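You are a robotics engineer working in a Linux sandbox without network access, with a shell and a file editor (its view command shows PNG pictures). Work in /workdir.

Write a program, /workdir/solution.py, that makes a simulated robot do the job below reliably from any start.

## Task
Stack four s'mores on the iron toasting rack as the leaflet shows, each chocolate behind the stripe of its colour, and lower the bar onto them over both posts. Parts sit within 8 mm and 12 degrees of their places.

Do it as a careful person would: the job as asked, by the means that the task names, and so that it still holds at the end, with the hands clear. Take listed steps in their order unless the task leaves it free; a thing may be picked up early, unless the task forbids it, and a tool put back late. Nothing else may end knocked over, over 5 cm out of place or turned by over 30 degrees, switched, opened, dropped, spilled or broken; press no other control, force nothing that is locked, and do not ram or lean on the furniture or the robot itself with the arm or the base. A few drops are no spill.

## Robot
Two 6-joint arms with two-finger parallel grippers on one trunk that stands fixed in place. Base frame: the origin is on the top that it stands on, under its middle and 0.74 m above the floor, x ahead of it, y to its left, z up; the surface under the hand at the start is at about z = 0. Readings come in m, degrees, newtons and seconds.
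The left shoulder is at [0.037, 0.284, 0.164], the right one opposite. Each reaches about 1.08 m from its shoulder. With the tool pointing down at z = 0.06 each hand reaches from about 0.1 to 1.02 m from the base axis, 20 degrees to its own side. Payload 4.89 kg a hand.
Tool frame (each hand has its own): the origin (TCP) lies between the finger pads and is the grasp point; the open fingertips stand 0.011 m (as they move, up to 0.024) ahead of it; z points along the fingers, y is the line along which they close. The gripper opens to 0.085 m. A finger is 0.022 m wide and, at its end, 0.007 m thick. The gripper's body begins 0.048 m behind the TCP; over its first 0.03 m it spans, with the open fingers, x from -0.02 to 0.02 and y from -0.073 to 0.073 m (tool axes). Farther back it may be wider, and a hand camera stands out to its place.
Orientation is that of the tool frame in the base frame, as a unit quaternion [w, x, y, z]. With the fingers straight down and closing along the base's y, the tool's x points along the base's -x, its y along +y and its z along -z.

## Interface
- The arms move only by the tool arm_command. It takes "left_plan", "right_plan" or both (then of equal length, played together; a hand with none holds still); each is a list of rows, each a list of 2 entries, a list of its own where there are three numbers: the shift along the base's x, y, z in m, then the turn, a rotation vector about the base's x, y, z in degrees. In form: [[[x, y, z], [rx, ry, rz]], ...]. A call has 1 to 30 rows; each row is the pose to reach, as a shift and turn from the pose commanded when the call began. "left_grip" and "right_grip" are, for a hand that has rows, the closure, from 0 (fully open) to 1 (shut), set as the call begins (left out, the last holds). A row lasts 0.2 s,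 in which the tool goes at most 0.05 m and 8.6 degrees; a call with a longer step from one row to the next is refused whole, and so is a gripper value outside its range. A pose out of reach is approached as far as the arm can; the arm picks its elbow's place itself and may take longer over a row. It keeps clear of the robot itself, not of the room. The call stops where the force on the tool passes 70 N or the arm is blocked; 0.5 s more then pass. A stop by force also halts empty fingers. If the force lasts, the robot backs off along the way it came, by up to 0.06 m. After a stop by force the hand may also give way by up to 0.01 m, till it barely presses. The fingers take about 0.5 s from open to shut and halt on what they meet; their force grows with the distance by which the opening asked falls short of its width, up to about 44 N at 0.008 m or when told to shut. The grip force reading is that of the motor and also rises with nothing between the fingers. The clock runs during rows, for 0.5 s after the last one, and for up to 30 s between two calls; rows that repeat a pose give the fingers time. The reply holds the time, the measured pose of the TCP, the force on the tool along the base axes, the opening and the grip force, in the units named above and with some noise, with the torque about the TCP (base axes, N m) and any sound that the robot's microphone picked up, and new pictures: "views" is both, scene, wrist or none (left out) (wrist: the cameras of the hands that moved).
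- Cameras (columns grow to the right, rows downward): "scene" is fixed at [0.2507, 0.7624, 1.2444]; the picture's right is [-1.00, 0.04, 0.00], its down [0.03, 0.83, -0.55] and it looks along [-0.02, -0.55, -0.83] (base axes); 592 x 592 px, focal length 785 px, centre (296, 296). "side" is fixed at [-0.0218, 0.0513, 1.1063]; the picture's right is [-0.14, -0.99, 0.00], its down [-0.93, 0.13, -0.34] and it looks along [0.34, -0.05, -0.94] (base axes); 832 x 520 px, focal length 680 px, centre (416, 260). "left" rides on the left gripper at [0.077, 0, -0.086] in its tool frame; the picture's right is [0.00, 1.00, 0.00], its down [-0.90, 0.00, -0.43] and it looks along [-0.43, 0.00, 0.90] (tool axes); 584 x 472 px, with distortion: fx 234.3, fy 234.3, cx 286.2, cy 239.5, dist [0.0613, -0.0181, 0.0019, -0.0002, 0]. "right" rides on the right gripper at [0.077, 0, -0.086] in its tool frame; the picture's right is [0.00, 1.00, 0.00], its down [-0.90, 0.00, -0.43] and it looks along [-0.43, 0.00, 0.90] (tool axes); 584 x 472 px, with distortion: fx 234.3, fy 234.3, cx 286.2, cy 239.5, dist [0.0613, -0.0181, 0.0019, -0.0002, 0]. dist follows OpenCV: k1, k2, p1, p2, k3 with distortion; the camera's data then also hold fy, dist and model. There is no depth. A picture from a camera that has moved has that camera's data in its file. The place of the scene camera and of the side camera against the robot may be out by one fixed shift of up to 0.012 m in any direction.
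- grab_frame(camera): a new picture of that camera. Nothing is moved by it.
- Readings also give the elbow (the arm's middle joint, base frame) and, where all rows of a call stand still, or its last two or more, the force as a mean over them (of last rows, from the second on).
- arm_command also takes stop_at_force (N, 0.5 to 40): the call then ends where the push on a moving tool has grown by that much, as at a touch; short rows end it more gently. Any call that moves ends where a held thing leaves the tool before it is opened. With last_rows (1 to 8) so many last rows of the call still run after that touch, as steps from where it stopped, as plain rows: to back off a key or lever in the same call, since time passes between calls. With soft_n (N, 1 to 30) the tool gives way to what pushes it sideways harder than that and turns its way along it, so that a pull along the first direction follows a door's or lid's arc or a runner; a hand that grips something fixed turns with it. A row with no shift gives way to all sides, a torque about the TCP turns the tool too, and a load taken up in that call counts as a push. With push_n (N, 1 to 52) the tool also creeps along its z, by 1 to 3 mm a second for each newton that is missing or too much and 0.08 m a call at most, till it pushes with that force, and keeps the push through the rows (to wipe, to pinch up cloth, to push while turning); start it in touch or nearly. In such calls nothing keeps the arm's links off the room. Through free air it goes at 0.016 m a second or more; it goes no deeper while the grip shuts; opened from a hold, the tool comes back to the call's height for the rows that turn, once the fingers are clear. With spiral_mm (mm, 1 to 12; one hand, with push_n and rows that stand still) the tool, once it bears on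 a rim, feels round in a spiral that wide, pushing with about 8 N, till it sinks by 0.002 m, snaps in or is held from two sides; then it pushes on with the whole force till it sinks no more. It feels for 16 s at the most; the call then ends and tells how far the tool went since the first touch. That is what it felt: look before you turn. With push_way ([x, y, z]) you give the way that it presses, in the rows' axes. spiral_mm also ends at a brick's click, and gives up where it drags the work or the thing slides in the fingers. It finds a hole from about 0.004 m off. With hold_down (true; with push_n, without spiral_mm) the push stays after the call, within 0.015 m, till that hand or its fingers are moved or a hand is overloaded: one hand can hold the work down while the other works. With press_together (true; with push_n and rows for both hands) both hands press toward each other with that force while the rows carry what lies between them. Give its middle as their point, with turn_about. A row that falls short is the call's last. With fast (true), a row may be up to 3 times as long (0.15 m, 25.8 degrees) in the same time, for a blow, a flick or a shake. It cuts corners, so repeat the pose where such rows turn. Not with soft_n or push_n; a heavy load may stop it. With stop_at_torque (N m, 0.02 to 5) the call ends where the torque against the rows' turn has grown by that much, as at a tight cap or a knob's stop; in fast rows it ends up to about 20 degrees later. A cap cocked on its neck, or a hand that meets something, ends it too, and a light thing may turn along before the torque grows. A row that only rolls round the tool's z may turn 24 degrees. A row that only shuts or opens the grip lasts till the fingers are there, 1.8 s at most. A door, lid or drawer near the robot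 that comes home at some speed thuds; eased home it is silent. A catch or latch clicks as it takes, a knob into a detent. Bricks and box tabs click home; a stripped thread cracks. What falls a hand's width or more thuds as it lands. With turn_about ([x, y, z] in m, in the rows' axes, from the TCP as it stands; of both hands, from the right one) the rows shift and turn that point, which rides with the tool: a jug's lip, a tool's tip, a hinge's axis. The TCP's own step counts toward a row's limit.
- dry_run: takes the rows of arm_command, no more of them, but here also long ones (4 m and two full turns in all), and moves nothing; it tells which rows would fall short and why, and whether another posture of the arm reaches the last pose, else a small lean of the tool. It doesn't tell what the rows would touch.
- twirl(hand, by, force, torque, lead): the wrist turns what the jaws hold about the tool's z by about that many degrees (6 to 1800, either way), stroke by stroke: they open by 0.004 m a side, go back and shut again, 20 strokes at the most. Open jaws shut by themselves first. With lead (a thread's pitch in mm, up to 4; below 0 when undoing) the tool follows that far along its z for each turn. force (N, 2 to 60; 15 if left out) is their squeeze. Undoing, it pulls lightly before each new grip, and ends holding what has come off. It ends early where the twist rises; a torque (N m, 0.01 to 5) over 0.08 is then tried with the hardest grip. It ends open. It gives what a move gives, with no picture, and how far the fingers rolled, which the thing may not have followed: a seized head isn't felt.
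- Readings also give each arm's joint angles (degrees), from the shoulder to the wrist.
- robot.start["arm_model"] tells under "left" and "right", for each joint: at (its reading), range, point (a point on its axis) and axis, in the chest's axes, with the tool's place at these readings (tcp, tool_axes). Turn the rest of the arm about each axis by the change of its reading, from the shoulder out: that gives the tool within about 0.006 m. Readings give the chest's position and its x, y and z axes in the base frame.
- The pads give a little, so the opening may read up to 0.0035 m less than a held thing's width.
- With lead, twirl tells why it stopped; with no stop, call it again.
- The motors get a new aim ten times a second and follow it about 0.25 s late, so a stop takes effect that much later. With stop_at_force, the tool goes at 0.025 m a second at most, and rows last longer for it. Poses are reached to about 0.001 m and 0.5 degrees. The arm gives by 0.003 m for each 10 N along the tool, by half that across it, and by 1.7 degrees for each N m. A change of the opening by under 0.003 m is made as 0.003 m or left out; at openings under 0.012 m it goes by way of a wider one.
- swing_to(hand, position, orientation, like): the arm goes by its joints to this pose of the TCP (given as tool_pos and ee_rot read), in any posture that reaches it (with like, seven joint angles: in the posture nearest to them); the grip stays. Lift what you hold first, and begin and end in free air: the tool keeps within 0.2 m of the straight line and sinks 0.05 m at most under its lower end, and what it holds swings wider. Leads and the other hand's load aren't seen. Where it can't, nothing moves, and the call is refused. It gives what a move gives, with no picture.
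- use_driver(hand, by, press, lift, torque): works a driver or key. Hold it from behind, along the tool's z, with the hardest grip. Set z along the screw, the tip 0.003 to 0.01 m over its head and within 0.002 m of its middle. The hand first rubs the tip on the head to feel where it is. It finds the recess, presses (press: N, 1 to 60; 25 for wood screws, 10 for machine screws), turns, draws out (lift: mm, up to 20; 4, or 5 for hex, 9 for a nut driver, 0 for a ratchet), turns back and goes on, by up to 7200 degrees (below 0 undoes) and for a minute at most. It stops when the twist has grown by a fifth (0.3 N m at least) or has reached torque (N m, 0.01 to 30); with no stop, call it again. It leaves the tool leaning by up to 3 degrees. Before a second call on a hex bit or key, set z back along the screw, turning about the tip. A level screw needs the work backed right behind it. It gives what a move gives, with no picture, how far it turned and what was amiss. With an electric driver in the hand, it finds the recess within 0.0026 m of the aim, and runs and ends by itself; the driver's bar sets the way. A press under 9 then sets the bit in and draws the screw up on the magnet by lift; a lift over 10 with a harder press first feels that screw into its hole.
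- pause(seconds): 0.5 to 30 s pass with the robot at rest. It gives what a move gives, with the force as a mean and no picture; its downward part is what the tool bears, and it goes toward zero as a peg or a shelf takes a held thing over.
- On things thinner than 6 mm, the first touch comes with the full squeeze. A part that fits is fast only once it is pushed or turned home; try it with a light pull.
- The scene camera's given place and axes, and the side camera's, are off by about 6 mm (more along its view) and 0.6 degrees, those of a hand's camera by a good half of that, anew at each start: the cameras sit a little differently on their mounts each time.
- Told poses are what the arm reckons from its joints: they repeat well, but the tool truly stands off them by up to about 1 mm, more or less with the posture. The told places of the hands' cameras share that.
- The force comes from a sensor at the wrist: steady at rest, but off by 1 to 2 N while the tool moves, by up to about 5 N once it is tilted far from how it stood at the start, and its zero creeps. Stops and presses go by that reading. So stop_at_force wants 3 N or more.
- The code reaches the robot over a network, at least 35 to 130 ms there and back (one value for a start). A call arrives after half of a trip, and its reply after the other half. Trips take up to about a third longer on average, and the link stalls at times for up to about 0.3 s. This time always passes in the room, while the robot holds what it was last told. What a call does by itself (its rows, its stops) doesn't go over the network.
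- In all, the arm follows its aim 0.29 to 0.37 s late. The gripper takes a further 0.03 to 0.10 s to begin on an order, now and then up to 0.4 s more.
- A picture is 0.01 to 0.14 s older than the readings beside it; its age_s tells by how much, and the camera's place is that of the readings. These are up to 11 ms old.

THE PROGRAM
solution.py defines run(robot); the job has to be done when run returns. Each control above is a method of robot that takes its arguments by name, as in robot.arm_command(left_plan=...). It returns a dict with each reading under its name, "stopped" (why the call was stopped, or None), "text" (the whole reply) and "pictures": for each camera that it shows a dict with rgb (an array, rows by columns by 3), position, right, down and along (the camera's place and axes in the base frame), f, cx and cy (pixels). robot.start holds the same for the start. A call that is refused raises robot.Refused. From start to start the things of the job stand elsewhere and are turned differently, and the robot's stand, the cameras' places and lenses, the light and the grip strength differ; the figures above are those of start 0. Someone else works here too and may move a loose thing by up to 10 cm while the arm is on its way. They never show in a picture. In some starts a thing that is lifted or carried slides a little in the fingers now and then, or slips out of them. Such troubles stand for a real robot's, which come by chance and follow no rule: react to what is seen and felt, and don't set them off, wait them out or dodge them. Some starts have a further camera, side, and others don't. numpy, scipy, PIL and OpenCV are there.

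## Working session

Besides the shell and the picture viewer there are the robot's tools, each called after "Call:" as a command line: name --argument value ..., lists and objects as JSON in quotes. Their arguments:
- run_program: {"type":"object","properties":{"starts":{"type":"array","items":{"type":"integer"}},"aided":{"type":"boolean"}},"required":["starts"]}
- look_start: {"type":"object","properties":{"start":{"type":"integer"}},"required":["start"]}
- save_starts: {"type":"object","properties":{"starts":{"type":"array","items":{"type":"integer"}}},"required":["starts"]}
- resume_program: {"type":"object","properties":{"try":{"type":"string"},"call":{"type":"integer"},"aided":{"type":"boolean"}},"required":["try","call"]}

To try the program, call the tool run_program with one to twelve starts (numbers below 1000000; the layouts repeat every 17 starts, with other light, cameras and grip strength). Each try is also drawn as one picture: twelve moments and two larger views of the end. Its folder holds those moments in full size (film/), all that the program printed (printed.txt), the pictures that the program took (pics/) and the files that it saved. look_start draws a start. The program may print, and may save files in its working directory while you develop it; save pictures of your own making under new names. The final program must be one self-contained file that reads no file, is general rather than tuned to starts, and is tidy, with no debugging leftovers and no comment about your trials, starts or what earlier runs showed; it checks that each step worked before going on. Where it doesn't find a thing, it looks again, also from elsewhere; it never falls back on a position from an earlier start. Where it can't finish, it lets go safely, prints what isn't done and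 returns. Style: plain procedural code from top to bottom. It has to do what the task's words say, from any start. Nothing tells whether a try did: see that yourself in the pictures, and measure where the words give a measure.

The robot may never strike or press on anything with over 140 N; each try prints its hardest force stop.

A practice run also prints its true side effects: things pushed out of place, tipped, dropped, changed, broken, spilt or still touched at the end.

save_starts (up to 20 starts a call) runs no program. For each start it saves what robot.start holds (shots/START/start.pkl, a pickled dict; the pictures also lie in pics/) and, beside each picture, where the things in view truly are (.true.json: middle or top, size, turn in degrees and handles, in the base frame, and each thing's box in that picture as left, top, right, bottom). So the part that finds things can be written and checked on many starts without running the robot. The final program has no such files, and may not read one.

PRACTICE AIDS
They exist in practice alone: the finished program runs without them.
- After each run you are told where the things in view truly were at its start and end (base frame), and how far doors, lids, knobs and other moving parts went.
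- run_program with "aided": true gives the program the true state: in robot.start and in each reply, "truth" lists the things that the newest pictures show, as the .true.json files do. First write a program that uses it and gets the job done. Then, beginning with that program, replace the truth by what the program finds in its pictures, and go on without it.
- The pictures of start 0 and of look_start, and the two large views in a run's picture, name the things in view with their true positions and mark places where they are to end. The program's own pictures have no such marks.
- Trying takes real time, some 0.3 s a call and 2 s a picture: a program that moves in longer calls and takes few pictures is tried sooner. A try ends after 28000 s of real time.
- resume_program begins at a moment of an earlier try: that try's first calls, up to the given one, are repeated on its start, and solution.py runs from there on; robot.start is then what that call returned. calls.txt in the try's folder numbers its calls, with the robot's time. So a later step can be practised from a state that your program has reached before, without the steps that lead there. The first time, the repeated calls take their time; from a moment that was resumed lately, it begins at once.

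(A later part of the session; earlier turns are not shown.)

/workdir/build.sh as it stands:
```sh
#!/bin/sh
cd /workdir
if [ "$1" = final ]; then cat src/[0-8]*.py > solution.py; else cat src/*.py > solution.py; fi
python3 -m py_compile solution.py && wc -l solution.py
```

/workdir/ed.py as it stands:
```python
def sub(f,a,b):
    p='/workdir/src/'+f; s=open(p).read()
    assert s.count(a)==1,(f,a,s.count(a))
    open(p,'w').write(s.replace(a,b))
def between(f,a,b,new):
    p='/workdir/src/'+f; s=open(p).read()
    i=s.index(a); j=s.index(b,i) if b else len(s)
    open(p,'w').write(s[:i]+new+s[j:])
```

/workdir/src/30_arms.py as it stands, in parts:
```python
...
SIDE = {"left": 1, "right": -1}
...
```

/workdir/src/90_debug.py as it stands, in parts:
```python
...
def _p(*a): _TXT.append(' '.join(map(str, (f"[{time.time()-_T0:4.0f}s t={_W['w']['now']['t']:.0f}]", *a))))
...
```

View /workdir/runs/028_start159/film.png

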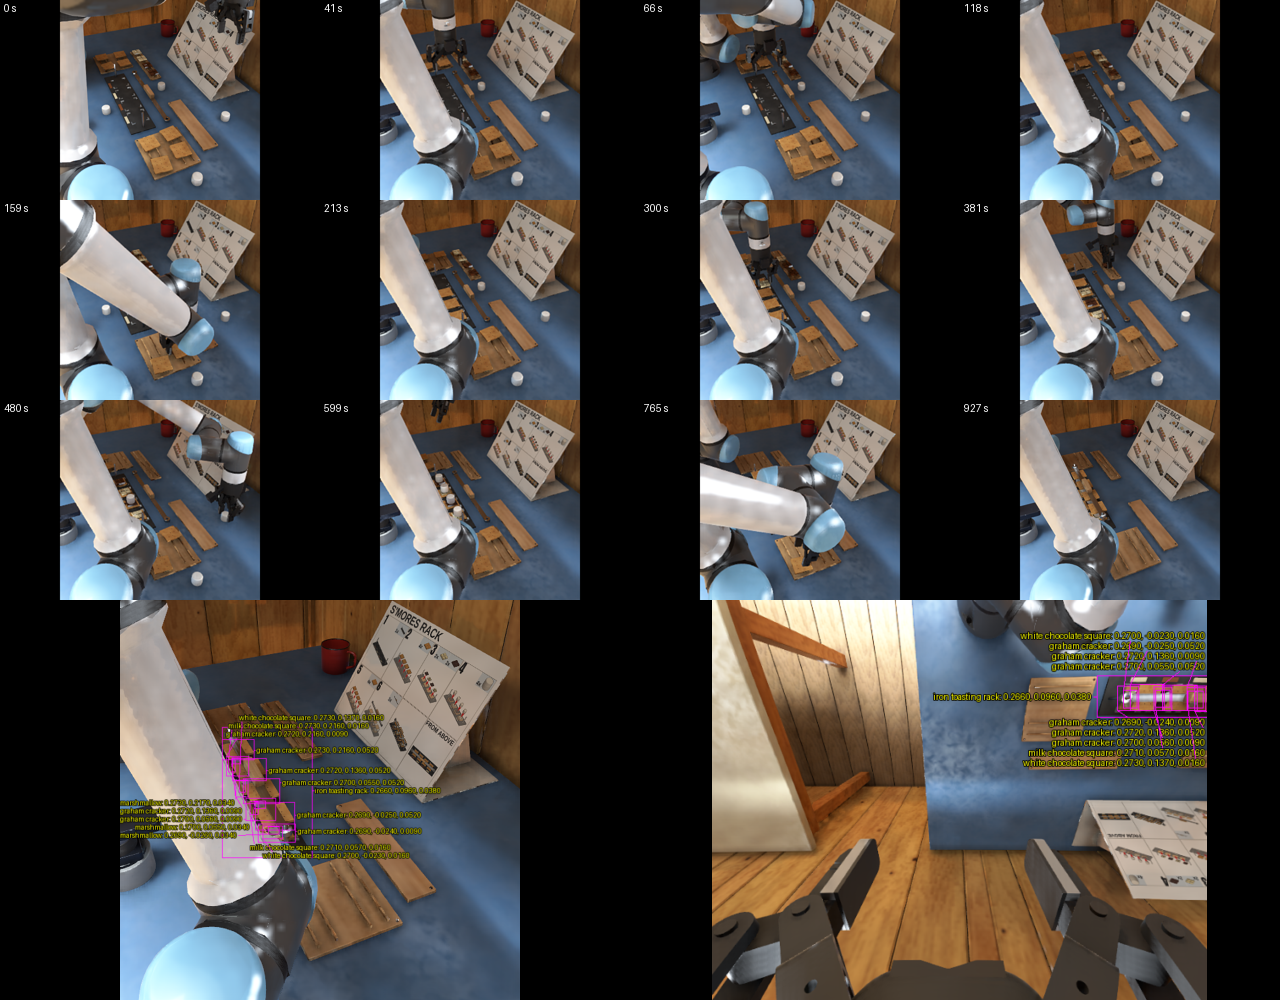

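```bash
cd /workdir && cat src/90_debug.py; cat runs/028_start159/printed.txt; awk '{d=$2-p; p=$2; printf "%s:%.1f%s ", $1, d, substr($4,1,1)}' runs/028_start159/calls.txt; echo; grep -v -E "arm_command|grab_frame|dry_run" runs/028_start159/calls.txt runs/028_start160/calls.txt; awk 'NF>4' runs/028_start159/calls.txt | head
```

```text
# ======== DEVELOPMENT ONLY
import time, pickle, functools, traceback
np.set_printoptions(precision=1, suppress=True, linewidth=200)
_T0 = time.time(); _LOG = []; _W = {}
_print = print; _TXT = []
def _p(*a): _TXT.append(' '.join(map(str, (f"[{time.time()-_T0:4.0f}s t={_W['w']['now']['t']:.0f}]", *a))))
class _Stuck(BaseException): pass
def print(*a):
    if 'injected' not in a[0]: _print(*a)
    _p('!!!', *a)
    _W['same'] = _W.get('same', 0) + 1 if a == _W.get('said') and 'injected' not in a[0] and 'left the tool' not in a[0] else 0
    _W['said'] = a
    if _W['same'] >= 3: raise _Stuck()
def _f(P): return None if P is None else f"({P[0,3]*1e3:.1f},{P[1,3]*1e3:.1f},{P[2,3]*1e3:.1f} yaw {yaw_of(P):.1f} tilt {tilt_of(P):.0f})"
def _wrap(name, after=None, before=None):
    f = globals()[name]
    def g(*a, **k):
        if before: before(*a, **k)
        try: r = f(*a, **k)
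        except (ValueError, cv2.error):
            _p('CRASH', traceback.format_exc()); raise
        if after: after(r, *a, **k)
        return r
    globals()[name] = g
def _truth(P, kind):
    n = {'rack': 'iron', 'cracker': 'graham', 'chocolate': 'choc', 'marshmallow': 'marsh', 'bar': 'bar'}[kind]
    T = [t for t in _W.get('truth') or [] if n in t['name']]
    if not T: return ''
    t = min(T, key=lambda t: np.linalg.norm(P[:3, 3] - t['centre']))
    return f" TRUTH-est {(t['centre']-P[:3,3])*1e3} yaw {wrap(t['yaw']-yaw_of(P),90):.1f} tilt {t['tilt']}"
def _view(r, hand, p, tool, opening, mount):
    r['id'] = len(_LOG)
    w = _W['w']
    png = cv2.imencode('.png', p['rgb'])[1].tobytes()
    with open('log.bin', 'ab') as f: at = f.tell(); f.write(png)
    _LOG.append(dict(hand=hand, picture={k: v for k, v in p.items() if k != 'rgb'}, at=(at, len(png)), tool=tool,
                     opening=opening, truth=_W.get('truth'), t=w['now']['t'], notes=[]))
_wrap('make_view', _view)
def _note(view, *a): _LOG[view['id']]['notes'].append(a)
def _surveyed(r, w):
    if time.time() - _T0 > _LIMIT: raise _Stuck()
    n = len(w['loose']); old = _W.get('loose', [])
    new = [t for t in w['loose'] if not any(np.abs(t['pose'] - o).max() < 0.01 and gap(t['pose'], o) < 0.002 for o in old)]
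    _W['loose'] = [t['pose'] for t in w['loose']]
    _p('SURVEY to view', len(_LOG), 'rack', _f(w['rack']), 'bar', _f(w['bar']['pose']), 'leaflet', _f(w['leaflet']), 'white', w['white_bays'], 'stacks', [len(s) for s in w['stacks']], 'loose', n, 'missing', [missing(w, k) for k in HEIGHT], ''.join(f"\n   {t['kind']} {_f(t['pose'])} {t['shade']:.0f}" for t in new))
_RESUME = None; _LIMIT = 5000
def _resume(w):
    if _RESUME and 'w' not in _W:
        import os, glob
        old = pickle.load(open(glob.glob(f"/workdir/runs/{_RESUME}_{os.getcwd().split('_')[-1]}/log.pkl")[0], 'rb'))[1]
        old['spots'] += [(t['kind'], t['pose']) for t in old['loose'] if t.get('strayed') is False]
        w.update({k: v for k, v in old.items() if k in w and k not in ('refused', 'blocked', 'attempts')})
    _W.update(w=w)
_wrap('survey', _surveyed, _resume)
_wrap('examine', lambda r, w, k, p, v, s: _p('EXAMINE', k, p[:3, 3] * 1e3, 'views', r[1][0]['id'] if r[1] else '', len(_LOG), _f(r[0]), '' if r[0] is None else _truth(r[0], k)))
_wrap('roomier_pose', lambda r, w, t: _p('DRAG', t['kind'], _f(t['pose']), '->', _f(r)))
_wrap('follow', lambda r, w, p, o=None, **k: 'push_n' in k and _p('  PUSH', r, [(_f(tool_pose(w, h)), _f(q[-1]), w['now'][h + '_force']) for h, q in p.items()], w['now']['text'][:200]))
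_wrap('calibrate', lambda r, w, h, v: _p('calibrated', h, w['mounts'][h][:3, 3] * 1e3, turn_of(w['mounts'][h][:3, :3]), _f(w['rack'])))
_wrap('can_do', lambda r, w, j: _p('JOB' if r else 'refused', j['hand'], j['thing']['kind'], _f(j['from']), '-> bay', j.get('bay'), _f(j['to']), 'lean', round(tilt_of(j['hold'])), 'hold', j['hold'][:3, 3] * 1e3))
_wrap('lower', lambda r, w, h, g: _p('  lowered: left %.1f' % (r * 1e3), (w['now']['stopped'] or '')[:60], 'off', (tool_pose(w, h)[:3, 3] - g[:3, 3]) * 1e3, 'F', w['now'][h + '_force'], 'T', w['now'][h + '_wrist_torque']))
_wrap('carry', None, lambda w, j, g: (lambda p: p and _p('  carry rows', len(p), 'hover %.0f' % ((p[-1] - g @ j['hold'])[2, 3] * 1e3), 'top %.0f' % (max(q[2, 3] for q in p) * 1e3)))(delivery(w, j, tool_pose(w, j['hand']), g)))
_wrap('soft_opening', lambda r, w, h, a: _p('  soft %.1f' % (r * 1e3)))
_wrap('close_on', lambda r, w, j, p, o: _p('  gripped %.1f' % (o * 1e3), w['now'][j['hand'] + '_grip_width'], w['now'][j['hand'] + '_grasp_force'], 'F', w['now'][j['hand'] + '_force']))
_see_again = see_again
def see_again(view, pose, kind, within, least=0.55):
    _note(view, 'again', kind, pose, within)
    try:
        s = _see_again(view, pose, kind, within, least)
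    except Trouble:
        s = slide_to_fit([view], pose, kind, (8, 5, 3, 2))
        _p('  see FAILED', view['id'], (s[:3, 3] - pose[:3, 3]) * 1e3, 'like %.2f' % likeness(view, s, kind), _truth(pose, kind))
        raise
    _p('  see', view['id'], (s[:3, 3] - pose[:3, 3]) * 1e3, 'yaw %.1f like %.2f' % (wrap(yaw_of(s) - yaw_of(pose)), likeness(view, s, kind)), _truth(s, kind))
    return s
def _inhand(r, v, j):
    kind, e = j['thing']['kind'], v['tool'] @ inverse(j['hold']); _note(v, 'hand', kind, e)
    if r is None: _p('  in hand NONE', v['id'], 'like %.2f' % likeness(v, e, kind), _truth(e, kind))
    else: _p('  in hand', v['id'], (r[:3, 3] - e[:3, 3]) @ v['tool'][:3, :3] * 1e3, 'tilt %.1f like %.2f' % (tilt_of(r), likeness(v, r, kind)), 'grip', _W['w']['now'][v['hand'] + '_grasp_force'], _truth(r, kind))
_wrap('see_in_hand', _inhand)
def _rack(w, v, held=()):
    _note(v, 'rack', w['rack'], stacked(w) + list(held)); m = masked(v, stacked(w) + list(held))
    r = fit_pose([m], w['rack'], SHAPES["rack"], (0.0005, 0.0005, 0, 0, 0, 0.1), (4, 3, 2))
    _p('  rack', (r[:3, 3] - w['rack'][:3, 3]) * 1e3, '%.2f like %.2f' % (yaw_of(r) - yaw_of(w['rack']), likeness(m, r, 'rack')))
_wrap('see_rack', None, _rack)
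def _still(r, views, pose, kind, least=0.6, share=None):
    if pose is None: return
    V = showing(views, pose, kind, share); q = quality(V, pose if r is None else r, kind)
    if r is None or q < least + 0.1: _p('  still', kind, _f(pose), 'views', len(V), 'q %.2f of %.2f' % (q, least), 'GONE' if r is None else '')
_wrap('still_there', _still)
_wrap('see_eyes', lambda r, v, p: _p('  eyes', v['id'], ends_off(r, p)[:, :2].ravel() * 1e3, 'like %.2f %.2f' % (likeness(v, r, 'bar'), likeness(v, r, 'eyes'))), lambda v, p: _note(v, 'eyes', p))
_wrap('bar_off', lambda r, w, j, g: (_W.get('off') != str(r)) and (_W.update(off=str(r)) or _p('  bar off', r.ravel() * 1e3)))
_wrap('ends_off', lambda r, p, g: traceback.extract_stack()[-3].name == 'bar_is_on' and _p('  final ends', r.ravel() * 1e3))
_wrap('bar_is_on', lambda r, w: _p('bar_is_on', r))
_run = run
class _Robot:
    def __init__(s, r): s.r = r; s.start = r.start
    def __getattr__(s, n): return getattr(s.r, n)
    def dry_run(s, **k):
        r = s.r.dry_run(**k)
        if 'short' in r['text']: _p('  dry:', r['text'][:230])
        return r
    def grab_frame(s, **k):
        r = s.r.grab_frame(**k); _W['truth'] = r.get('truth')
        return r
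_wrap('holding', lambda r, w, j: r or _p('  not holding', w['now'][j['hand'] + '_grasp_force'], w['now'][j['hand'] + '_grip_width']))
def run(robot):
    robot = _Robot(robot)
    try:
        _run(robot)
    except _Stuck:
        _print('STUCK', [len(s) for s in _W['w']['stacks']])
    except Exception:
        print(traceback.format_exc())
    w = {k: v for k, v in _W['w'].items() if k not in ('robot', 'now', 'job')}
    for t in w['loose'] + sum(w['stacks'], []): t.pop('views', None)
    pickle.dump((_LOG, w), open('log.pkl', 'wb'))
    import resource; _p('end', 'max MB', resource.getrusage(0).ru_maxrss // 1000, 'cpu', time.process_time())
    open('log.txt', 'w').write('\n'.join(_TXT) + '\n')
Looking again, as the cracker is not where it was.
The four s'mores are stacked and the bar is on them.
1:3.0a 2:0.1g 3:0.1g 4:3.8a 5:0.1g 6:0.1g 7:2.9a 8:0.1g 9:0.1g 10:3.8a 11:0.1g 12:0.1g 13:20.3a 14:5.9a 15:0.1g 16:5.2a 17:0.0g 18:5.2a 19:0.1g 20:8.3a 21:6.4a 22:1.3a 23:0.0g 24:5.2a 25:0.1g 26:5.1a 27:0.1g 28:9.0a 29:1.3a 30:30.0d 31:0.1d 32:5.6a 33:0.1g 34:6.1a 35:0.1g 36:1.4a 37:6.2a 38:0.1g 39:5.7a 40:1.3a 41:1.9a 42:0.1g 43:1.7d 44:0.1d 45:4.8a 46:0.1g 47:6.1a 48:0.1g 49:1.4a 50:5.3a 51:0.1g 52:5.9a 53:1.3a 54:1.9a 55:0.1g 56:1.4d 57:0.1d 58:5.8a 59:0.1g 60:6.4a 61:0.1g 62:1.4a 63:6.0a 64:0.0g 65:5.7a 66:1.3a 67:1.9a 68:0.1g 69:7.0a 70:0.3d 71:0.1d 72:5.3a 73:0.1g 74:6.2a 75:0.0g 76:1.4a 77:6.5a 78:3.5a 79:0.1g 80:5.9a 81:1.3a 82:1.9a 83:0.1g 84:5.4a 85:5.2a 86:0.0g 87:0.1g 88:3.8a 89:0.1g 90:0.1g 91:3.2a 92:0.0g 93:0.1g 94:4.0a 95:0.1g 96:0.1g 97:15.2a 98:0.1d 99:0.1d 100:3.5a 101:0.1g 102:5.9a 103:0.1g 104:1.6a 105:6.0a 106:0.1g 107:5.6a 108:1.3a 109:1.9a 110:0.0g 111:1.6d 112:0.0d 113:5.6a 114:0.1g 115:6.0a 116:0.1g 117:1.3a 118:6.0a 119:0.0g 120:5.7a 121:1.3a 122:1.9a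 123:0.0g 124:1.0d 125:0.1d 126:5.5a 127:0.1g 128:6.1a 129:0.0g 130:1.6a 131:6.0a 132:0.1g 133:5.6a 134:1.3a 135:1.9a 136:0.1g 137:1.1d 138:0.1d 139:5.5a 140:0.1g 141:6.0a 142:0.0g 143:1.2a 144:6.0a 145:0.1g 146:5.6a 147:1.3a 148:1.9a 149:0.1g 150:5.4a 151:5.0a 152:0.1g 153:0.1g 154:3.8a 155:0.0g 156:0.1g 157:3.2a 158:0.0g 159:0.2g 160:3.9a 161:0.1g 162:0.1g 163:11.9a 164:0.1d 165:0.1d 166:4.7a 167:1.3a 168:1.3a 169:0.1g 170:6.1a 171:0.1g 172:1.3a 173:6.4a 174:1.3a 175:0.1g 176:0.1g 177:2.9a 178:1.3a 179:1.9a 180:0.0g 181:3.3d 182:0.1d 183:5.3a 184:1.3a 185:1.6a 186:1.2a 187:1.3a 188:0.1g 189:5.9a 190:0.1g 191:1.3a 192:6.3a 193:1.3a 194:0.1g 195:2.8a 196:1.3a 197:1.9a 198:0.1g 199:2.4d 200:0.1d 201:6.4a 202:1.5a 203:1.3a 204:1.3a 205:0.1g 206:5.9a 207:0.0g 208:1.4a 209:3.9a 210:0.1g 211:5.8a 212:1.3a 213:1.9a 214:0.1g 215:1.4d 216:0.1d 217:5.7a 218:1.3a 219:1.3a 220:1.3a 221:1.3a 222:0.1g 223:5.9a 224:0.0g 225:1.4a 226:6.4a 227:1.1a 228:0.0g 229:2.9a 230:1.3a 231:1.9a 232:0.0g 233:5.4a 234:5.6a 235:0.1g 236:0.1g 237:3.7a 238:0.1g 239:0.1g 240:3.1a 241:0.1g 242:0.1g 243:3.8a 244:0.1g 245:0.1g 246:12.5a 247:1.4d 248:0.1d 249:3.5a 250:0.1g 251:6.2a 252:0.1g 253:1.4a 254:7.2a 255:2.1a 256:0.1g 257:4.1a 258:1.3a 259:1.8a 260:0.1g 261:3.2d 262:0.0d 263:6.5a 264:5.9a 265:0.1g 266:5.8a 267:0.1g 268:1.4a 269:7.7a 270:1.7a 271:0.0g 272:3.0a 273:1.3a 274:1.9a 275:0.1g 276:1.4d 277:0.1d 278:5.3a 279:0.1g 280:9.5a 281:1.9a 282:5.2a 283:0.0g 284:0.1g 285:3.8a 286:0.1g 287:0.1g 288:3.2a 289:0.0g 290:0.1g 291:4.0a 292:0.1g 293:0.1g 294:21.5a 295:0.1d 296:6.4a 297:1.5a 298:0.0g 299:0.2d 300:5.7a 301:0.1g 302:0.2d 303:5.7a 304:0.1g 305:0.1d 306:5.7a 307:0.1g 308:6.4a 309:1.3a 310:3.4d 311:0.1d 312:5.3a 313:0.1g 314:6.1a 315:0.1g 316:1.4a 317:6.4a 318:1.3a 319:0.0g 320:4.1a 321:1.3a 322:1.9a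 323:0.1g 324:6.0a 325:5.2a 326:0.1g 327:0.1g 328:3.8a 329:0.0g 330:0.1g 331:3.0a 332:0.1g 333:0.1g 334:3.8a 335:0.0g 336:0.2g 337:8.2a 338:0.2d 339:0.1d 340:3.5a 341:0.0g 342:6.3a 343:0.0g 344:1.4a 345:6.4a 346:0.9a 347:0.1g 348:2.9a 349:1.3a 350:1.9a 351:0.0g 352:6.5a 353:1.7a 354:5.2a 355:0.1g 356:0.1g 357:3.7a 358:0.1g 359:0.1g 360:3.2a 361:0.1g 362:0.1g 363:4.0a 364:0.1g 365:0.1g 366:9.1a 367:0.2d 368:0.1d 369:4.3a 370:0.1g 371:2.8a 372:0.1g 373:5.8a 374:0.1g 375:5.8a 376:0.1g 377:1.3a 378:3.4a 379:0.0g 380:3.0a 381:2.9a 382:2.3a 383:1.3a 384:1.9a 385:5.6a 386:0.1g 387:8.6a 
```

```bash
cd /workdir && ls runs/028_start159/pics | head -8; ls runs/028_start159/pics | wc -l; cat runs/028_start159/pics/$(ls runs/028_start159/pics | grep json | sed -n 12p); cat lib.py; cat story.py
```

```text
000_left.json
000_left.png
000_right.json
000_right.png
000_scene.json
000_scene.png
000_side.json
000_side.png
284
{"position": [0.301, -0.1495, 0.3305], "right": [0.0016, 1.0, -0.0038], "down": [1.0, -0.0016, 0.0072], "along": [0.0072, -0.0038, -1.0], "f": 234.3, "cx": 286.2, "cy": 239.5, "fy": 234.3, "dist": [0.0613, -0.0181, 0.0019, -0.0002, 0], "model": "radial", "age_s": 0.027}import glob
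for _f in sorted(glob.glob('/workdir/src/[0-8]*.py')): exec(compile(open(_f).read(),_f,'exec'))
import dev,mont,time,pickle
np.set_printoptions(precision=2,suppress=True,linewidth=170)
def tool(S,h): q=S[h+'_ee_rot']; return frame(S[h+'_tool_pos'],Rotation.from_quat([*q[1:],q[0]]).as_matrix())
CAL=pickle.load(open('/workdir/cal.pkl','rb'))
def data(calibrated=True,only=None):
    for s,f in dev.runs():
        if (calibrated and s<30) or (only and s not in only): continue
        st,L,T=dev.getlog(f)
        V=[dict(make_view(h,p,tool(S,h),S[h+'_grip_width'],CAL[s,h][0] if calibrated else np.eye(4)),tag=tag,hand=h) for tag,h,S,p,tr in L]
        yield s,V,T
def draw(v,pose,shape,im=None,k=1,col=(255,0,0)):
    if im is None: im=cv2.resize(v['rgb'].astype(np.uint8),None,fx=k,fy=k,interpolation=cv2.INTER_CUBIC)
    for b,_,sp in shape:
        p,n=outline(v,pose,b,sp/2)
        for q in (project(v,apply(pose,p))+0.5)*k-0.5: cv2.circle(im,tuple(np.round(q).astype(int)),0,col,-1)
    return im
def patch(v,pose,z,hx,hy,res):
    g=np.stack(np.meshgrid(np.arange(-hx,hx,res),-np.arange(-hy,hy,res),[z]),-1)[:,:,0]
    return sample(v['rgb'],project(v,apply(pose,g))).clip(0,255).astype(np.uint8)
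def crop(v,pose,shape,half=50,k=3):
    im=draw(v,pose,shape,k=k); c=(project(v,pose[:3,3])*k).astype(int); h=half*k
    im=cv2.copyMakeBorder(im,h,h,h,h,0); c=np.clip(c,0,[584*k,472*k]); return im[c[1]:c[1]+2*h,c[0]:c[0]+2*h,::-1].copy()
def runlog(run,only=None):
    path=glob.glob(f'/workdir/runs/{run}*/log.pkl')[0]
    L,w=pickle.load(open(path,'rb'))
    V=[]
    for i,e in enumerate(L):
        if only is not None and not only(i,e): V.append(None); continue
        if 'at' in e:
            f=open(path[:-3]+'bin','rb'); f.seek(e['at'][0]); e['png']=np.frombuffer(f.read(e['at'][1]),np.uint8)
        p=dict(e['picture'],rgb=cv2.imdecode(e['png'],1))
        V.append(dict(make_view(e['hand'],p,e['tool'],e['opening'],w['mounts'].get(e['hand'],np.eye(4))),id=i,notes=e['notes'],truth=e['truth'],t=e['t'],opening=e['opening']))
    return V,w
def sheet(ims,cols,out='v/a.png',k=1):
    ims=list(ims)+[np.zeros_like(ims[0])]*(-len(ims)%cols)
    im=np.vstack([np.hstack(ims[i:i+cols]) for i in range(0,len(ims),cols)])
    cv2.imwrite(out,cv2.resize(im,None,fx=k,fy=k,interpolation=cv2.INTER_AREA))
def bgr(v): return v['rgb'].astype(np.uint8)[:,:,::-1]
import sys,re,glob
def story(run,tail=None,full=False):
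    L=open(glob.glob(f'/workdir/runs/{run}*/log.txt')[0]).read().split('\n'); out=[]
    for l in L:
        l=re.sub(r'^\[ *\d+s t=(\d+)\]',r'\1',l)
        if 'SURVEY' in l: l=re.sub(r'rack \(.*?\) bar (\(.*?\)|None) leaflet .*? stacks',r'bar \1 stacks',l)
        if full or re.search('JOB|refused|EXAMINE|DRAG|INJECT|!!!|SURVEY|^   (cracker|choc|marsh)|FAILED|CRASH|GONE',l): out.append(l.replace('Looking again, as ','')[:190])
    return out
if __name__=='__main__':
    o=story(sys.argv[1],full=len(sys.argv)>4); a,b=float(sys.argv[2]),float(sys.argv[3]); t=0
    for l in o:
        m=re.match(r'(\d+) ',l)
        if m: t=int(m.group(1))
        if a<=t<=b: print(l)
```

```bash
cd /workdir && cat > /tmp/a.py <<'EOF'
from ed import *
sub("90_debug.py", """    def grab_frame(s, **k):""", """    def arm_command(s, **k):
        r = s.r.arm_command(**k); _W['calls'] = _W.get('calls', 0) + 1
        if r['stopped'] and ('stop_at_force' not in k or '70' in r['stopped'] or 'block' in r['stopped']):
            _p('  STOP', r['stopped'][:200], [(h, r[h + '_tool_pos'], r[h + '_force']) for h in SIDE], [f.name for f in traceback.extract_stack()[-12:] if f.name != 'g'])
        return r
    def grab_frame(s, **k):""")
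EOF
python3 - < /tmp/a.py; ./build.sh
```

```text
1889 solution.py
```

Call:
run_program --starts '[159,160]' --aided true

```text
start 159: the program ran to its end; ended at 1087 s after 434 calls; force stops 0; side effects: none; picture: runs/029_start159/film.png
truly, at the start (base frame, m): iron toasting rack middle [0.266, 0.096, 0.038], turned -91.0 degrees; graham cracker middle [0.339, 0.362, 0.018], turned -87.0 degrees; graham cracker middle [0.347, 0.452, 0.018], turned -93.0 degrees; graham cracker middle [0.262, 0.364, 0.018], turned -80.0 degrees; graham cracker middle [0.255, 0.46, 0.018], turned -90.0 degrees; graham cracker middle [0.336, -0.162, 0.018], turned -84.0 degrees; graham cracker middle [0.334, -0.24, 0.018], turned -93.0 degrees; graham cracker middle [0.254, -0.173, 0.018], turned -86.0 degrees; graham cracker middle [0.255, -0.267, 0.018], turned -98.0 degrees; milk chocolate square middle [0.435, 0.22, 0.019], turned -90.0 degrees; white chocolate square middle [0.435, 0.367, 0.019], turned -90.0 degrees; milk chocolate square middle [0.435, 0.294, 0.019], turned -90.0 degrees; white chocolate square middle [0.435, 0.44, 0.019], turned -90.0 degrees; marshmallow middle [0.17, 0.054, 0.015], turned -43.0 degrees; marshmallow middle [0.426, 0.109, 0.015], turned -178.0 degrees; marshmallow middle [0.56, -0.164, 0.015], turned 5.0 degrees
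truly, at the end (base frame, m): iron toasting rack middle [0.266, 0.096, 0.038], turned -91.0 degrees; graham cracker middle [0.271, 0.056, 0.052], turned -1.0 degrees; graham cracker middle [0.274, 0.216, 0.009], turned -90.0 degrees; graham cracker middle [0.272, 0.136, 0.052], turned 179.0 degrees; graham cracker middle [0.273, 0.217, 0.052], turned 179.0 degrees; graham cracker middle [0.27, -0.024, 0.009], turned 88.0 degrees; graham cracker middle [0.272, 0.136, 0.009], turned -1.0 degrees; graham cracker middle [0.27, 0.055, 0.009], turned 0.0 degrees; graham cracker middle [0.269, -0.024, 0.052], turned 178.0 degrees; milk chocolate square middle [0.273, 0.216, 0.016], turned -1.0 degrees; white chocolate square middle [0.272, 0.136, 0.016], turned 179.0 degrees; milk chocolate square middle [0.271, 0.057, 0.016], turned 180.0 degrees; white chocolate square middle [0.272, -0.025, 0.016], turned 179.0 degrees; marshmallow middle [0.272, 0.217, 0.034], turned -18.0 degrees; marshmallow middle [0.269, 0.056, 0.034], turned -80.0 degrees; marshmallow middle [0.268, -0.022, 0.034], turned 87.0 degrees
Looking again, as the fingers met something beside the marshmallow.
Looking again, as the cracker is not where it was.
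The four s'mores are stacked and the bar is on them.

start 160: the program ran to its end; ended at 1779 s after 742 calls; force stops 0; side effects: none; picture: runs/029_start160/film.png
truly, at the start (base frame, m): iron toasting rack middle [0.152, -0.021, 0.038], turned 78.0 degrees; graham cracker middle [0.344, 0.272, 0.018], turned -85.0 degrees; graham cracker middle [0.333, 0.359, 0.018], turned -87.0 degrees; graham cracker middle [0.249, 0.277, 0.018], turned -91.0 degrees; graham cracker middle [0.249, 0.352, 0.018], turned -94.0 degrees; graham cracker middle [0.338, -0.278, 0.018], turned -97.0 degrees; graham cracker middle [0.338, -0.369, 0.018], turned -97.0 degrees; graham cracker middle [0.248, -0.284, 0.018], turned -82.0 degrees; graham cracker middle [0.261, -0.372, 0.018], turned -88.0 degrees; milk chocolate square middle [0.434, 0.137, 0.019], turned -87.0 degrees; white chocolate square middle [0.435, 0.267, 0.019], turned -90.0 degrees; milk chocolate square middle [0.435, 0.193, 0.019], turned -90.0 degrees; white chocolate square middle [0.433, 0.332, 0.019], turned -89.0 degrees; marshmallow middle [0.494, -0.31, 0.016], turned 87.0 degrees; marshmallow middle [0.421, -0.009, 0.015], turned 14.0 degrees; marshmallow middle [0.479, -0.017, 0.015], turned 51.0 degrees
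truly, at the end (base frame, m): iron toasting rack middle [0.152, -0.021, 0.038], turned 78.0 degrees; graham cracker middle [0.123, -0.137, 0.052], turned -12.0 degrees; graham cracker middle [0.139, -0.058, 0.052], turned 78.0 degrees; graham cracker middle [0.123, -0.137, 0.009], turned 78.0 degrees; graham cracker middle [0.171, 0.098, 0.052], turned 168.0 degrees; graham cracker middle [0.155, 0.02, 0.052], turned -11.0 degrees; graham cracker middle [0.171, 0.099, 0.009], turned -11.0 degrees; graham cracker middle [0.139, -0.058, 0.009], turned 169.0 degrees; graham cracker middle [0.156, 0.02, 0.009], turned -11.0 degrees; white chocolate square middle [0.139, -0.057, 0.016], turned 78.0 degrees; milk chocolate square middle [0.156, 0.02, 0.016], turned -12.0 degrees; white chocolate square middle [0.174, 0.101, 0.016], turned -12.0 degrees; marshmallow middle [0.123, -0.137, 0.034], turned 90.0 degrees; marshmallow middle [0.156, 0.02, 0.034], turned 57.0 degrees; marshmallow middle [0.139, -0.059, 0.034], turned 166.0 degrees; marshmallow middle [0.171, 0.099, 0.034], turned 89.0 degrees
Looking again, as there is no clear way for the arm.
The four s'mores are stacked and the bar is on them.
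```

```bash
cd /workdir && python3 story.py 029_start159 0 2000; grep STOP runs/029*/log.txt | cut -c1-400
```

```text
88 SURVEY to view 14 bar (362.2,96.0,0.0 yaw 89.8 tilt 0) stacks [0, 0, 0, 0] loose 16 missing [0, 0, 0] 
   cracker (335.4,-162.6,18.2 yaw 5.6 tilt 0) 101
   cracker (254.6,459.7,16.2 yaw 0.0 tilt 0) 72
   cracker (339.0,360.2,18.2 yaw 2.1 tilt 0) 66
   cracker (347.3,451.1,18.2 yaw 86.3 tilt 0) 83
   cracker (333.0,-240.1,18.2 yaw -3.1 tilt 0) 102
   cracker (262.4,362.9,18.2 yaw 9.4 tilt 0) 60
   cracker (253.4,-173.5,18.2 yaw 3.8 tilt 0) 113
   cracker (257.3,458.1,30.7 yaw -0.3 tilt 5) 71
   chocolate (434.8,364.9,18.5 yaw -0.0 tilt 0) 108
   chocolate (435.1,437.8,18.5 yaw -0.3 tilt 0) 150
   chocolate (434.9,219.2,18.5 yaw 0.1 tilt 0) 27
   chocolate (434.8,292.3,18.5 yaw 0.0 tilt 0) 27
   marshmallow (328.0,-353.2,15.0 yaw -2.3 tilt 0) 165
   marshmallow (425.6,108.0,15.0 yaw -9.0 tilt 0) 122
   marshmallow (557.9,-164.3,17.5 yaw 6.8 tilt 0) 173
   marshmallow (168.5,53.7,15.0 yaw 3.0 tilt 0) 161
88 JOB right cracker (335.4,-162.6,18.2 yaw 95.6 tilt 0) -> bay 3 (268.4,-24.5,9.2 yaw -90.9 tilt 0) lean 0 hold [-0.  0. 17.]
152 JOB right cracker (253.4,-173.5,18.2 yaw 3.8 tilt 0) -> bay 2 (269.7,55.5,9.2 yaw 89.1 tilt 0) lean 0 hold [-0.  0. 17.]
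183 JOB right cracker (333.0,-240.1,18.2 yaw -3.1 tilt 0) -> bay 1 (271.0,135.5,9.2 yaw 89.1 tilt 0) lean 0 hold [-0.  0. 17.]
222 JOB left cracker (347.3,451.1,18.2 yaw 86.3 tilt 0) -> bay 0 (272.4,215.5,9.2 yaw 89.1 tilt 0) lean 0 hold [-0.  0. 17.]
272 SURVEY to view 38 bar (362.0,95.9,0.0 yaw 89.6 tilt 0) stacks [1, 1, 1, 1] loose 12 missing [0, 0, 0] 
285 JOB left chocolate (434.8,364.9,18.5 yaw -0.0 tilt 0) -> bay 1 (271.3,135.5,16.0 yaw -91.0 tilt 0) lean 0 hold [-0.   0.  19.4]
311 JOB left chocolate (435.1,437.8,18.5 yaw -0.3 tilt 0) -> bay 3 (268.5,-24.5,16.0 yaw -91.0 tilt 0) lean 0 hold [-0.   0.  19.4]
342 JOB left chocolate (434.8,292.3,18.5 yaw 0.0 tilt 0) -> bay 2 (269.9,55.5,16.0 yaw -91.0 tilt 0) lean 0 hold [-0.   0.  19.4]
373 JOB left chocolate (434.9,219.2,18.5 yaw 0.1 tilt 0) -> bay 0 (272.7,215.5,16.0 yaw 89.0 tilt 0) lean 0 hold [-0.   0.  19.4]
424 SURVEY to view 62 bar (362.0,95.9,0.0 yaw 89.7 tilt 0) stacks [2, 2, 2, 2] loose 8 missing [0, 0, 0] 
438 JOB left marshmallow (425.6,108.0,15.0 yaw -9.0 tilt 0) -> bay 2 (270.0,55.5,34.5 yaw 89.0 tilt 0) lean 0 hold [-0.   0.  18.2]
466 JOB left marshmallow (557.9,-164.3,17.5 yaw 6.8 tilt 0) -> bay 3 (268.6,-24.5,34.5 yaw 89.0 tilt 0) lean 0 hold [-0.   0.  18.2]
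502 JOB left marshmallow (168.5,53.7,15.0 yaw 63.0 tilt 0) -> bay 0 (272.7,215.4,34.5 yaw 89.0 tilt 0) lean 0 hold [-0.   0.  18.2]
531 JOB left marshmallow (328.0,-353.2,15.0 yaw -2.3 tilt 0) -> bay 1 (271.3,135.4,34.5 yaw 89.0 tilt 0) lean 0 hold [-0.   0.  18.2]
546 !!! the fingers met something beside the marshmallow.
619 EXAMINE marshmallow [ 328.2 -353.1   15. ] views 83 87 (327.5,-352.6,15.0 yaw 12.1 tilt 0)  TRUTH-est [-59.5 330.6  20. ] yaw -15.1 tilt 0
619 SURVEY to view 87 bar (361.9,96.0,0.0 yaw 89.7 tilt 0) stacks [3, 2, 3, 3] loose 5 missing [0, 0, 0] 
   marshmallow (327.5,-352.6,15.0 yaw 12.1 tilt 0) 135
619 JOB right marshmallow (327.5,-352.6,15.0 yaw -107.9 tilt 0) -> bay 1 (271.1,135.4,34.5 yaw 89.0 tilt 0) lean 0 hold [-0.   0.  18.2]
682 SURVEY to view 99 bar (362.1,95.9,0.0 yaw 89.7 tilt 0) stacks [3, 3, 3, 3] loose 4 missing [0, 0, 0] 
692 JOB right cracker (339.0,360.2,18.2 yaw 2.1 tilt 0) -> bay 2 (269.9,55.4,52.8 yaw 89.0 tilt 0) lean 0 hold [-0.  0. 17.]
729 JOB left cracker (262.4,362.9,18.2 yaw 9.4 tilt 0) -> bay 1 (271.3,135.4,52.8 yaw -91.0 tilt 0) lean 12 hold [ 4.1  0.  18.9]
760 JOB left cracker (257.3,458.1,30.7 yaw 179.7 tilt 5) -> bay 3 (268.5,-24.6,52.8 yaw -91.0 tilt 0) lean 12 hold [-4.1  0.  18.9]
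775   see FAILED 107 [ 1.7 -0.6  0. ] like 0.21  TRUTH-est [ -2.3   1.9 -12.7] yaw 0.3 tilt 0
775 !!! the cracker is not where it was.
853 EXAMINE cracker [258.1 457.6  31.4] views 116 118 None 
913 EXAMINE cracker [ 254.6 -267.4   18.3] views 118 122 (254.0,-266.7,18.2 yaw 82.4 tilt 0)  TRUTH-est [ 1.  -0.3 -0.3] yaw -0.4 tilt 0
913 SURVEY to view 122 bar (362.1,95.7,0.0 yaw 89.7 tilt 0) stacks [3, 4, 4, 3] loose 2 missing [0, 0, 0] 
   cracker (254.0,-266.7,18.2 yaw 82.4 tilt 0) 131
913 JOB right cracker (254.0,-266.7,18.2 yaw -7.6 tilt 0) -> bay 3 (268.4,-24.7,52.8 yaw -91.0 tilt 0) lean 12 hold [ 4.1  0.  18.9]
966 SURVEY to view 134 bar (362.0,96.1,0.0 yaw 89.6 tilt 0) stacks [3, 4, 4, 4] loose 1 missing [0, 0, 0] 
974 JOB left cracker (254.6,459.7,16.2 yaw 0.0 tilt 0) -> bay 0 (272.6,215.5,52.8 yaw -91.0 tilt 0) lean 12 hold [ 4.1  0.  18.9]
1026 SURVEY to view 146 bar (362.1,95.9,0.0 yaw 89.7 tilt 0) stacks [4, 4, 4, 4] loose 0 missing [0, 0, 0] 
1036 JOB left bar (362.1,95.9,0.0 yaw 89.7 tilt 0) -> bay None (270.5,95.6,56.0 yaw 89.0 tilt 0) lean 0 hold [-0.   0.  29.6]
1087 !!! The four s'mores are stacked and the bar is on them.
```

```bash
cd /workdir && python3 story.py 029_start160 0 2000
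```

```text
0 !!! there is no clear way for the arm.
161 EXAMINE cracker [ 337.1 -369.3   18.2] views 14 18 (337.2,-369.1,18.2 yaw 83.2 tilt 0)  TRUTH-est [ 0.8  0.1 -0.3] yaw -0.2 tilt 0
197 EXAMINE cracker [248.4 277.1  18.2] views 18 22 (248.7,276.8,18.2 yaw -0.9 tilt 0)  TRUTH-est [ 0.3  0.2 -0.3] yaw -0.1 tilt 0
224 EXAMINE cracker [ 260.3 -372.3   18.2] views 22 25 (260.7,-372.5,18.2 yaw 2.3 tilt 0)  TRUTH-est [ 0.3  0.5 -0.3] yaw -0.3 tilt 0
251 EXAMINE cracker [ 247.6 -283.9   18.2] views 25 28 (247.8,-283.9,18.2 yaw 7.7 tilt 0)  TRUTH-est [ 0.2 -0.1 -0.3] yaw 0.3 tilt 0
277 EXAMINE cracker [248.  352.6  18.2] views 28 31 (248.3,352.3,18.2 yaw 86.0 tilt 0)  TRUTH-est [ 0.7 -0.3 -0.3] yaw 0.0 tilt 0
312 EXAMINE cracker [343.2 272.8  18.2] views 31 35 (343.2,272.6,18.2 yaw 4.8 tilt 0)  TRUTH-est [ 0.8 -0.6 -0.3] yaw 0.2 tilt 0
347 EXAMINE cracker [332.1 359.2  18.2] views 35 39 (332.3,358.9,18.2 yaw 3.2 tilt 0)  TRUTH-est [ 0.7  0.1 -0.3] yaw -0.2 tilt 0
383 EXAMINE cracker [ 337.5 -278.4   18.2] views 39 43 (337.4,-278.3,18.2 yaw 82.6 tilt 0)  TRUTH-est [ 0.6  0.3 -0.3] yaw 0.4 tilt 0
432 EXAMINE chocolate [432.5 332.6  18.5] views 43 47 (432.0,332.2,18.5 yaw 0.6 tilt 0)  TRUTH-est [ 1.  -0.2  0.5] yaw 0.4 tilt 0
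466 EXAMINE chocolate [434.3 266.8  18.5] views 47 51 (434.5,266.6,18.5 yaw -0.0 tilt 0)  TRUTH-est [0.5 0.4 0.5] yaw 0.0 tilt 0
501 EXAMINE chocolate [433.7 136.9  18.5] views 51 55 (433.4,136.9,18.5 yaw 3.4 tilt 0)  TRUTH-est [0.6 0.1 0.5] yaw -0.4 tilt 0
536 EXAMINE chocolate [435.  193.6  18.5] views 55 59 (434.6,193.7,18.5 yaw -0.1 tilt 0)  TRUTH-est [ 0.4 -0.7  0.5] yaw 0.1 tilt 0
599 EXAMINE marshmallow [ 440.  -414.7   15. ] views 59 63 (440.0,-414.2,15.0 yaw 11.7 tilt 0)  TRUTH-est [ 54.  104.2   1. ] yaw -14.7 tilt 90
626 EXAMINE marshmallow [479.4 -17.9  15. ] views 63 66 (479.1,-17.8,15.0 yaw -8.6 tilt 0)  TRUTH-est [-0.1  0.8  0. ] yaw -30.4 tilt 0
654 EXAMINE marshmallow [420.7  -9.7  15. ] views 66 69 (420.0,-9.7,15.0 yaw 2.9 tilt 0)  TRUTH-est [1.  0.7 0. ] yaw 11.1 tilt 0
688 EXAMINE marshmallow [ 493.2 -310.6   16.9] views 69 73 (493.7,-310.0,15.8 yaw -176.8 tilt 87)  TRUTH-est [ 0.3 -0.   0.2] yaw -6.2 tilt 90
688 SURVEY to view 73 bar (325.8,-21.3,0.0 yaw 104.7 tilt 0) stacks [0, 0, 0, 0] loose 16 missing [0, 0, 0] 
   cracker (337.2,-369.1,18.2 yaw 83.2 tilt 0) 114
   cracker (248.7,276.8,18.2 yaw -0.9 tilt 0) 109
   cracker (260.7,-372.5,18.2 yaw 2.3 tilt 0) 102
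   cracker (247.8,-283.9,18.2 yaw 7.7 tilt 0) 89
   cracker (248.3,352.3,18.2 yaw 86.0 tilt 0) 49
   cracker (343.2,272.6,18.2 yaw 4.8 tilt 0) 111
   cracker (332.3,358.9,18.2 yaw 3.2 tilt 0) 75
   cracker (337.4,-278.3,18.2 yaw 82.6 tilt 0) 105
   chocolate (432.0,332.2,18.5 yaw 0.6 tilt 0) 128
   chocolate (434.5,266.6,18.5 yaw -0.0 tilt 0) 151
   chocolate (433.4,136.9,18.5 yaw 3.4 tilt 0) 39
   chocolate (434.6,193.7,18.5 yaw -0.1 tilt 0) 32
   marshmallow (440.0,-414.2,15.0 yaw 11.7 tilt 0) 116
   marshmallow (479.1,-17.8,15.0 yaw -8.6 tilt 0) 105
   marshmallow (420.0,-9.7,15.0 yaw 2.9 tilt 0) 129
   marshmallow (493.7,-310.0,15.8 yaw -176.8 tilt 87) 95
688 JOB right cracker (337.2,-369.1,18.2 yaw -6.8 tilt 0) -> bay 3 (170.8,98.0,9.2 yaw 78.4 tilt 0) lean 0 hold [-0.  0. 17.]
745 SURVEY to view 85 bar (325.7,-21.1,0.0 yaw 104.8 tilt 0) stacks [0, 0, 0, 1] loose 15 missing [0, 0, 0] 
755 JOB left cracker (248.7,276.8,18.2 yaw 89.1 tilt 0) -> bay 0 (122.8,-137.1,9.2 yaw -101.5 tilt 0) lean 12 hold [-4.1  0.  18.9]
815 SURVEY to view 97 bar (325.6,-21.3,0.0 yaw 104.8 tilt 0) stacks [1, 0, 0, 1] loose 14 missing [0, 0, 0] 
824 JOB right cracker (260.7,-372.5,18.2 yaw 2.3 tilt 0) -> bay 2 (154.6,19.7,9.2 yaw 78.4 tilt 0) lean 22 hold [ 7.4  0.  19.7]
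877 SURVEY to view 109 bar (325.8,-21.3,0.0 yaw 104.8 tilt 0) stacks [1, 0, 1, 1] loose 13 missing [0, 0, 0] 
885 JOB right cracker (247.8,-283.9,18.2 yaw -82.3 tilt 0) -> bay 1 (138.7,-58.8,9.2 yaw 168.5 tilt 0) lean 12 hold [-4.1  0.  18.9]
947 SURVEY to view 121 bar (325.7,-21.1,0.0 yaw 104.7 tilt 0) stacks [1, 1, 1, 1] loose 12 missing [0, 0, 0] 
958 JOB right chocolate (432.0,332.2,18.5 yaw 0.6 tilt 0) -> bay 3 (170.6,98.0,16.0 yaw 78.5 tilt 0) lean 0 hold [-0.   0.  19.4]
1013 SURVEY to view 133 bar (325.6,-21.3,0.0 yaw 104.8 tilt 0) stacks [1, 1, 1, 2] loose 11 missing [0, 0, 0] 
1022 JOB right chocolate (434.5,266.6,18.5 yaw -0.0 tilt 0) -> bay 1 (138.7,-58.8,16.0 yaw 168.5 tilt 0) lean 0 hold [-0.   0.  19.4]
1080 SURVEY to view 145 bar (325.7,-21.4,0.0 yaw 104.8 tilt 0) stacks [1, 2, 1, 2] loose 10 missing [0, 0, 0] 
1089 JOB right chocolate (433.4,136.9,18.5 yaw 93.4 tilt 0) -> bay 0 (122.7,-137.2,16.0 yaw 78.5 tilt 0) lean 0 hold [-0.   0.  19.4]
1142 SURVEY to view 157 bar (325.6,-21.3,0.0 yaw 104.7 tilt 0) stacks [2, 2, 1, 2] loose 9 missing [0, 0, 0] 
1151 JOB right chocolate (434.6,193.7,18.5 yaw -0.1 tilt 0) -> bay 2 (154.7,19.6,16.0 yaw 78.5 tilt 0) lean 12 hold [ 4.6  0.  21.2]
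1204 SURVEY to view 169 bar (325.7,-21.3,0.0 yaw 104.8 tilt 0) stacks [2, 2, 2, 2] loose 8 missing [0, 0, 0] 
1214 JOB left marshmallow (493.7,-310.0,15.8 yaw 176.8 tilt 87) -> bay 0 (122.8,-137.2,34.5 yaw -101.5 tilt 0) lean 40 hold [-11.7   0.   14. ]
1287 SURVEY to view 182 bar (325.6,-21.3,0.0 yaw 104.8 tilt 0) stacks [3, 2, 2, 2] loose 7 missing [0, 0, 0] 
1295 JOB right marshmallow (440.0,-414.2,15.0 yaw 11.7 tilt 0) -> bay 3 (170.7,97.9,34.5 yaw 78.4 tilt 0) lean 0 hold [-0.   0.  18.2]
1350 SURVEY to view 194 bar (325.7,-21.3,0.0 yaw 104.7 tilt 0) stacks [3, 2, 2, 3] loose 6 missing [0, 0, 0] 
1359 JOB right marshmallow (479.1,-17.8,15.0 yaw -8.6 tilt 0) -> bay 1 (138.7,-58.8,34.5 yaw 108.5 tilt 0) lean 0 hold [-0.   0.  18.2]
1412 SURVEY to view 206 bar (325.8,-21.1,0.0 yaw 104.8 tilt 0) stacks [3, 3, 2, 3] loose 5 missing [0, 0, 0] 
1420 JOB right marshmallow (420.0,-9.7,15.0 yaw 2.9 tilt 0) -> bay 2 (154.7,19.7,34.5 yaw 48.5 tilt 0) lean 0 hold [-0.   0.  18.2]
1470 SURVEY to view 218 bar (325.7,-21.2,0.0 yaw 104.7 tilt 0) stacks [3, 3, 3, 3] loose 4 missing [0, 0, 0] 
1481 JOB left cracker (248.3,352.3,18.2 yaw -4.0 tilt 0) -> bay 3 (170.7,97.9,52.8 yaw -101.6 tilt 0) lean 12 hold [ 4.1  0.  18.9]
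1531 SURVEY to view 230 bar (325.6,-21.3,0.0 yaw 104.8 tilt 0) stacks [3, 3, 3, 4] loose 3 missing [0, 0, 0] 
1539 JOB right cracker (343.2,272.6,18.2 yaw 4.8 tilt 0) -> bay 0 (122.8,-137.3,52.8 yaw 78.5 tilt 0) lean 0 hold [-0.  0. 17.]
1588 SURVEY to view 242 bar (325.7,-21.3,0.0 yaw 104.8 tilt 0) stacks [4, 3, 3, 4] loose 2 missing [0, 0, 0] 
1596 refused right cracker (332.3,358.9,18.2 yaw 3.2 tilt 0) -> bay 1 (138.7,-58.6,52.8 yaw -11.5 tilt 0) lean 0 hold [-0.  0. 17.]
1596 refused right cracker (332.3,358.9,18.2 yaw 3.2 tilt 0) -> bay 2 (154.7,19.8,52.8 yaw -11.5 tilt 0) lean 0 hold [-0.  0. 17.]
1596 JOB right cracker (332.3,358.9,18.2 yaw 3.2 tilt 0) -> bay 1 (138.7,-58.6,52.8 yaw 168.5 tilt 0) lean 0 hold [-0.  0. 17.]
1657 SURVEY to view 254 bar (325.6,-21.3,0.0 yaw 104.7 tilt 0) stacks [4, 4, 3, 4] loose 1 missing [0, 0, 0] 
1664 JOB right cracker (337.4,-278.3,18.2 yaw 82.6 tilt 0) -> bay 2 (154.6,19.6,52.8 yaw 168.4 tilt 0) lean 0 hold [-0.  0. 17.]
1718 SURVEY to view 266 bar (325.7,-21.3,0.0 yaw 104.8 tilt 0) stacks [4, 4, 4, 4] loose 0 missing [0, 0, 0] 
1725 JOB right bar (325.7,-21.3,0.0 yaw 104.8 tilt 0) -> bay None (146.5,-19.6,56.0 yaw 78.5 tilt 0) lean 0 hold [-0.   0.  29.6]
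1779 !!! The four s'mores are stacked and the bar is on them.
```

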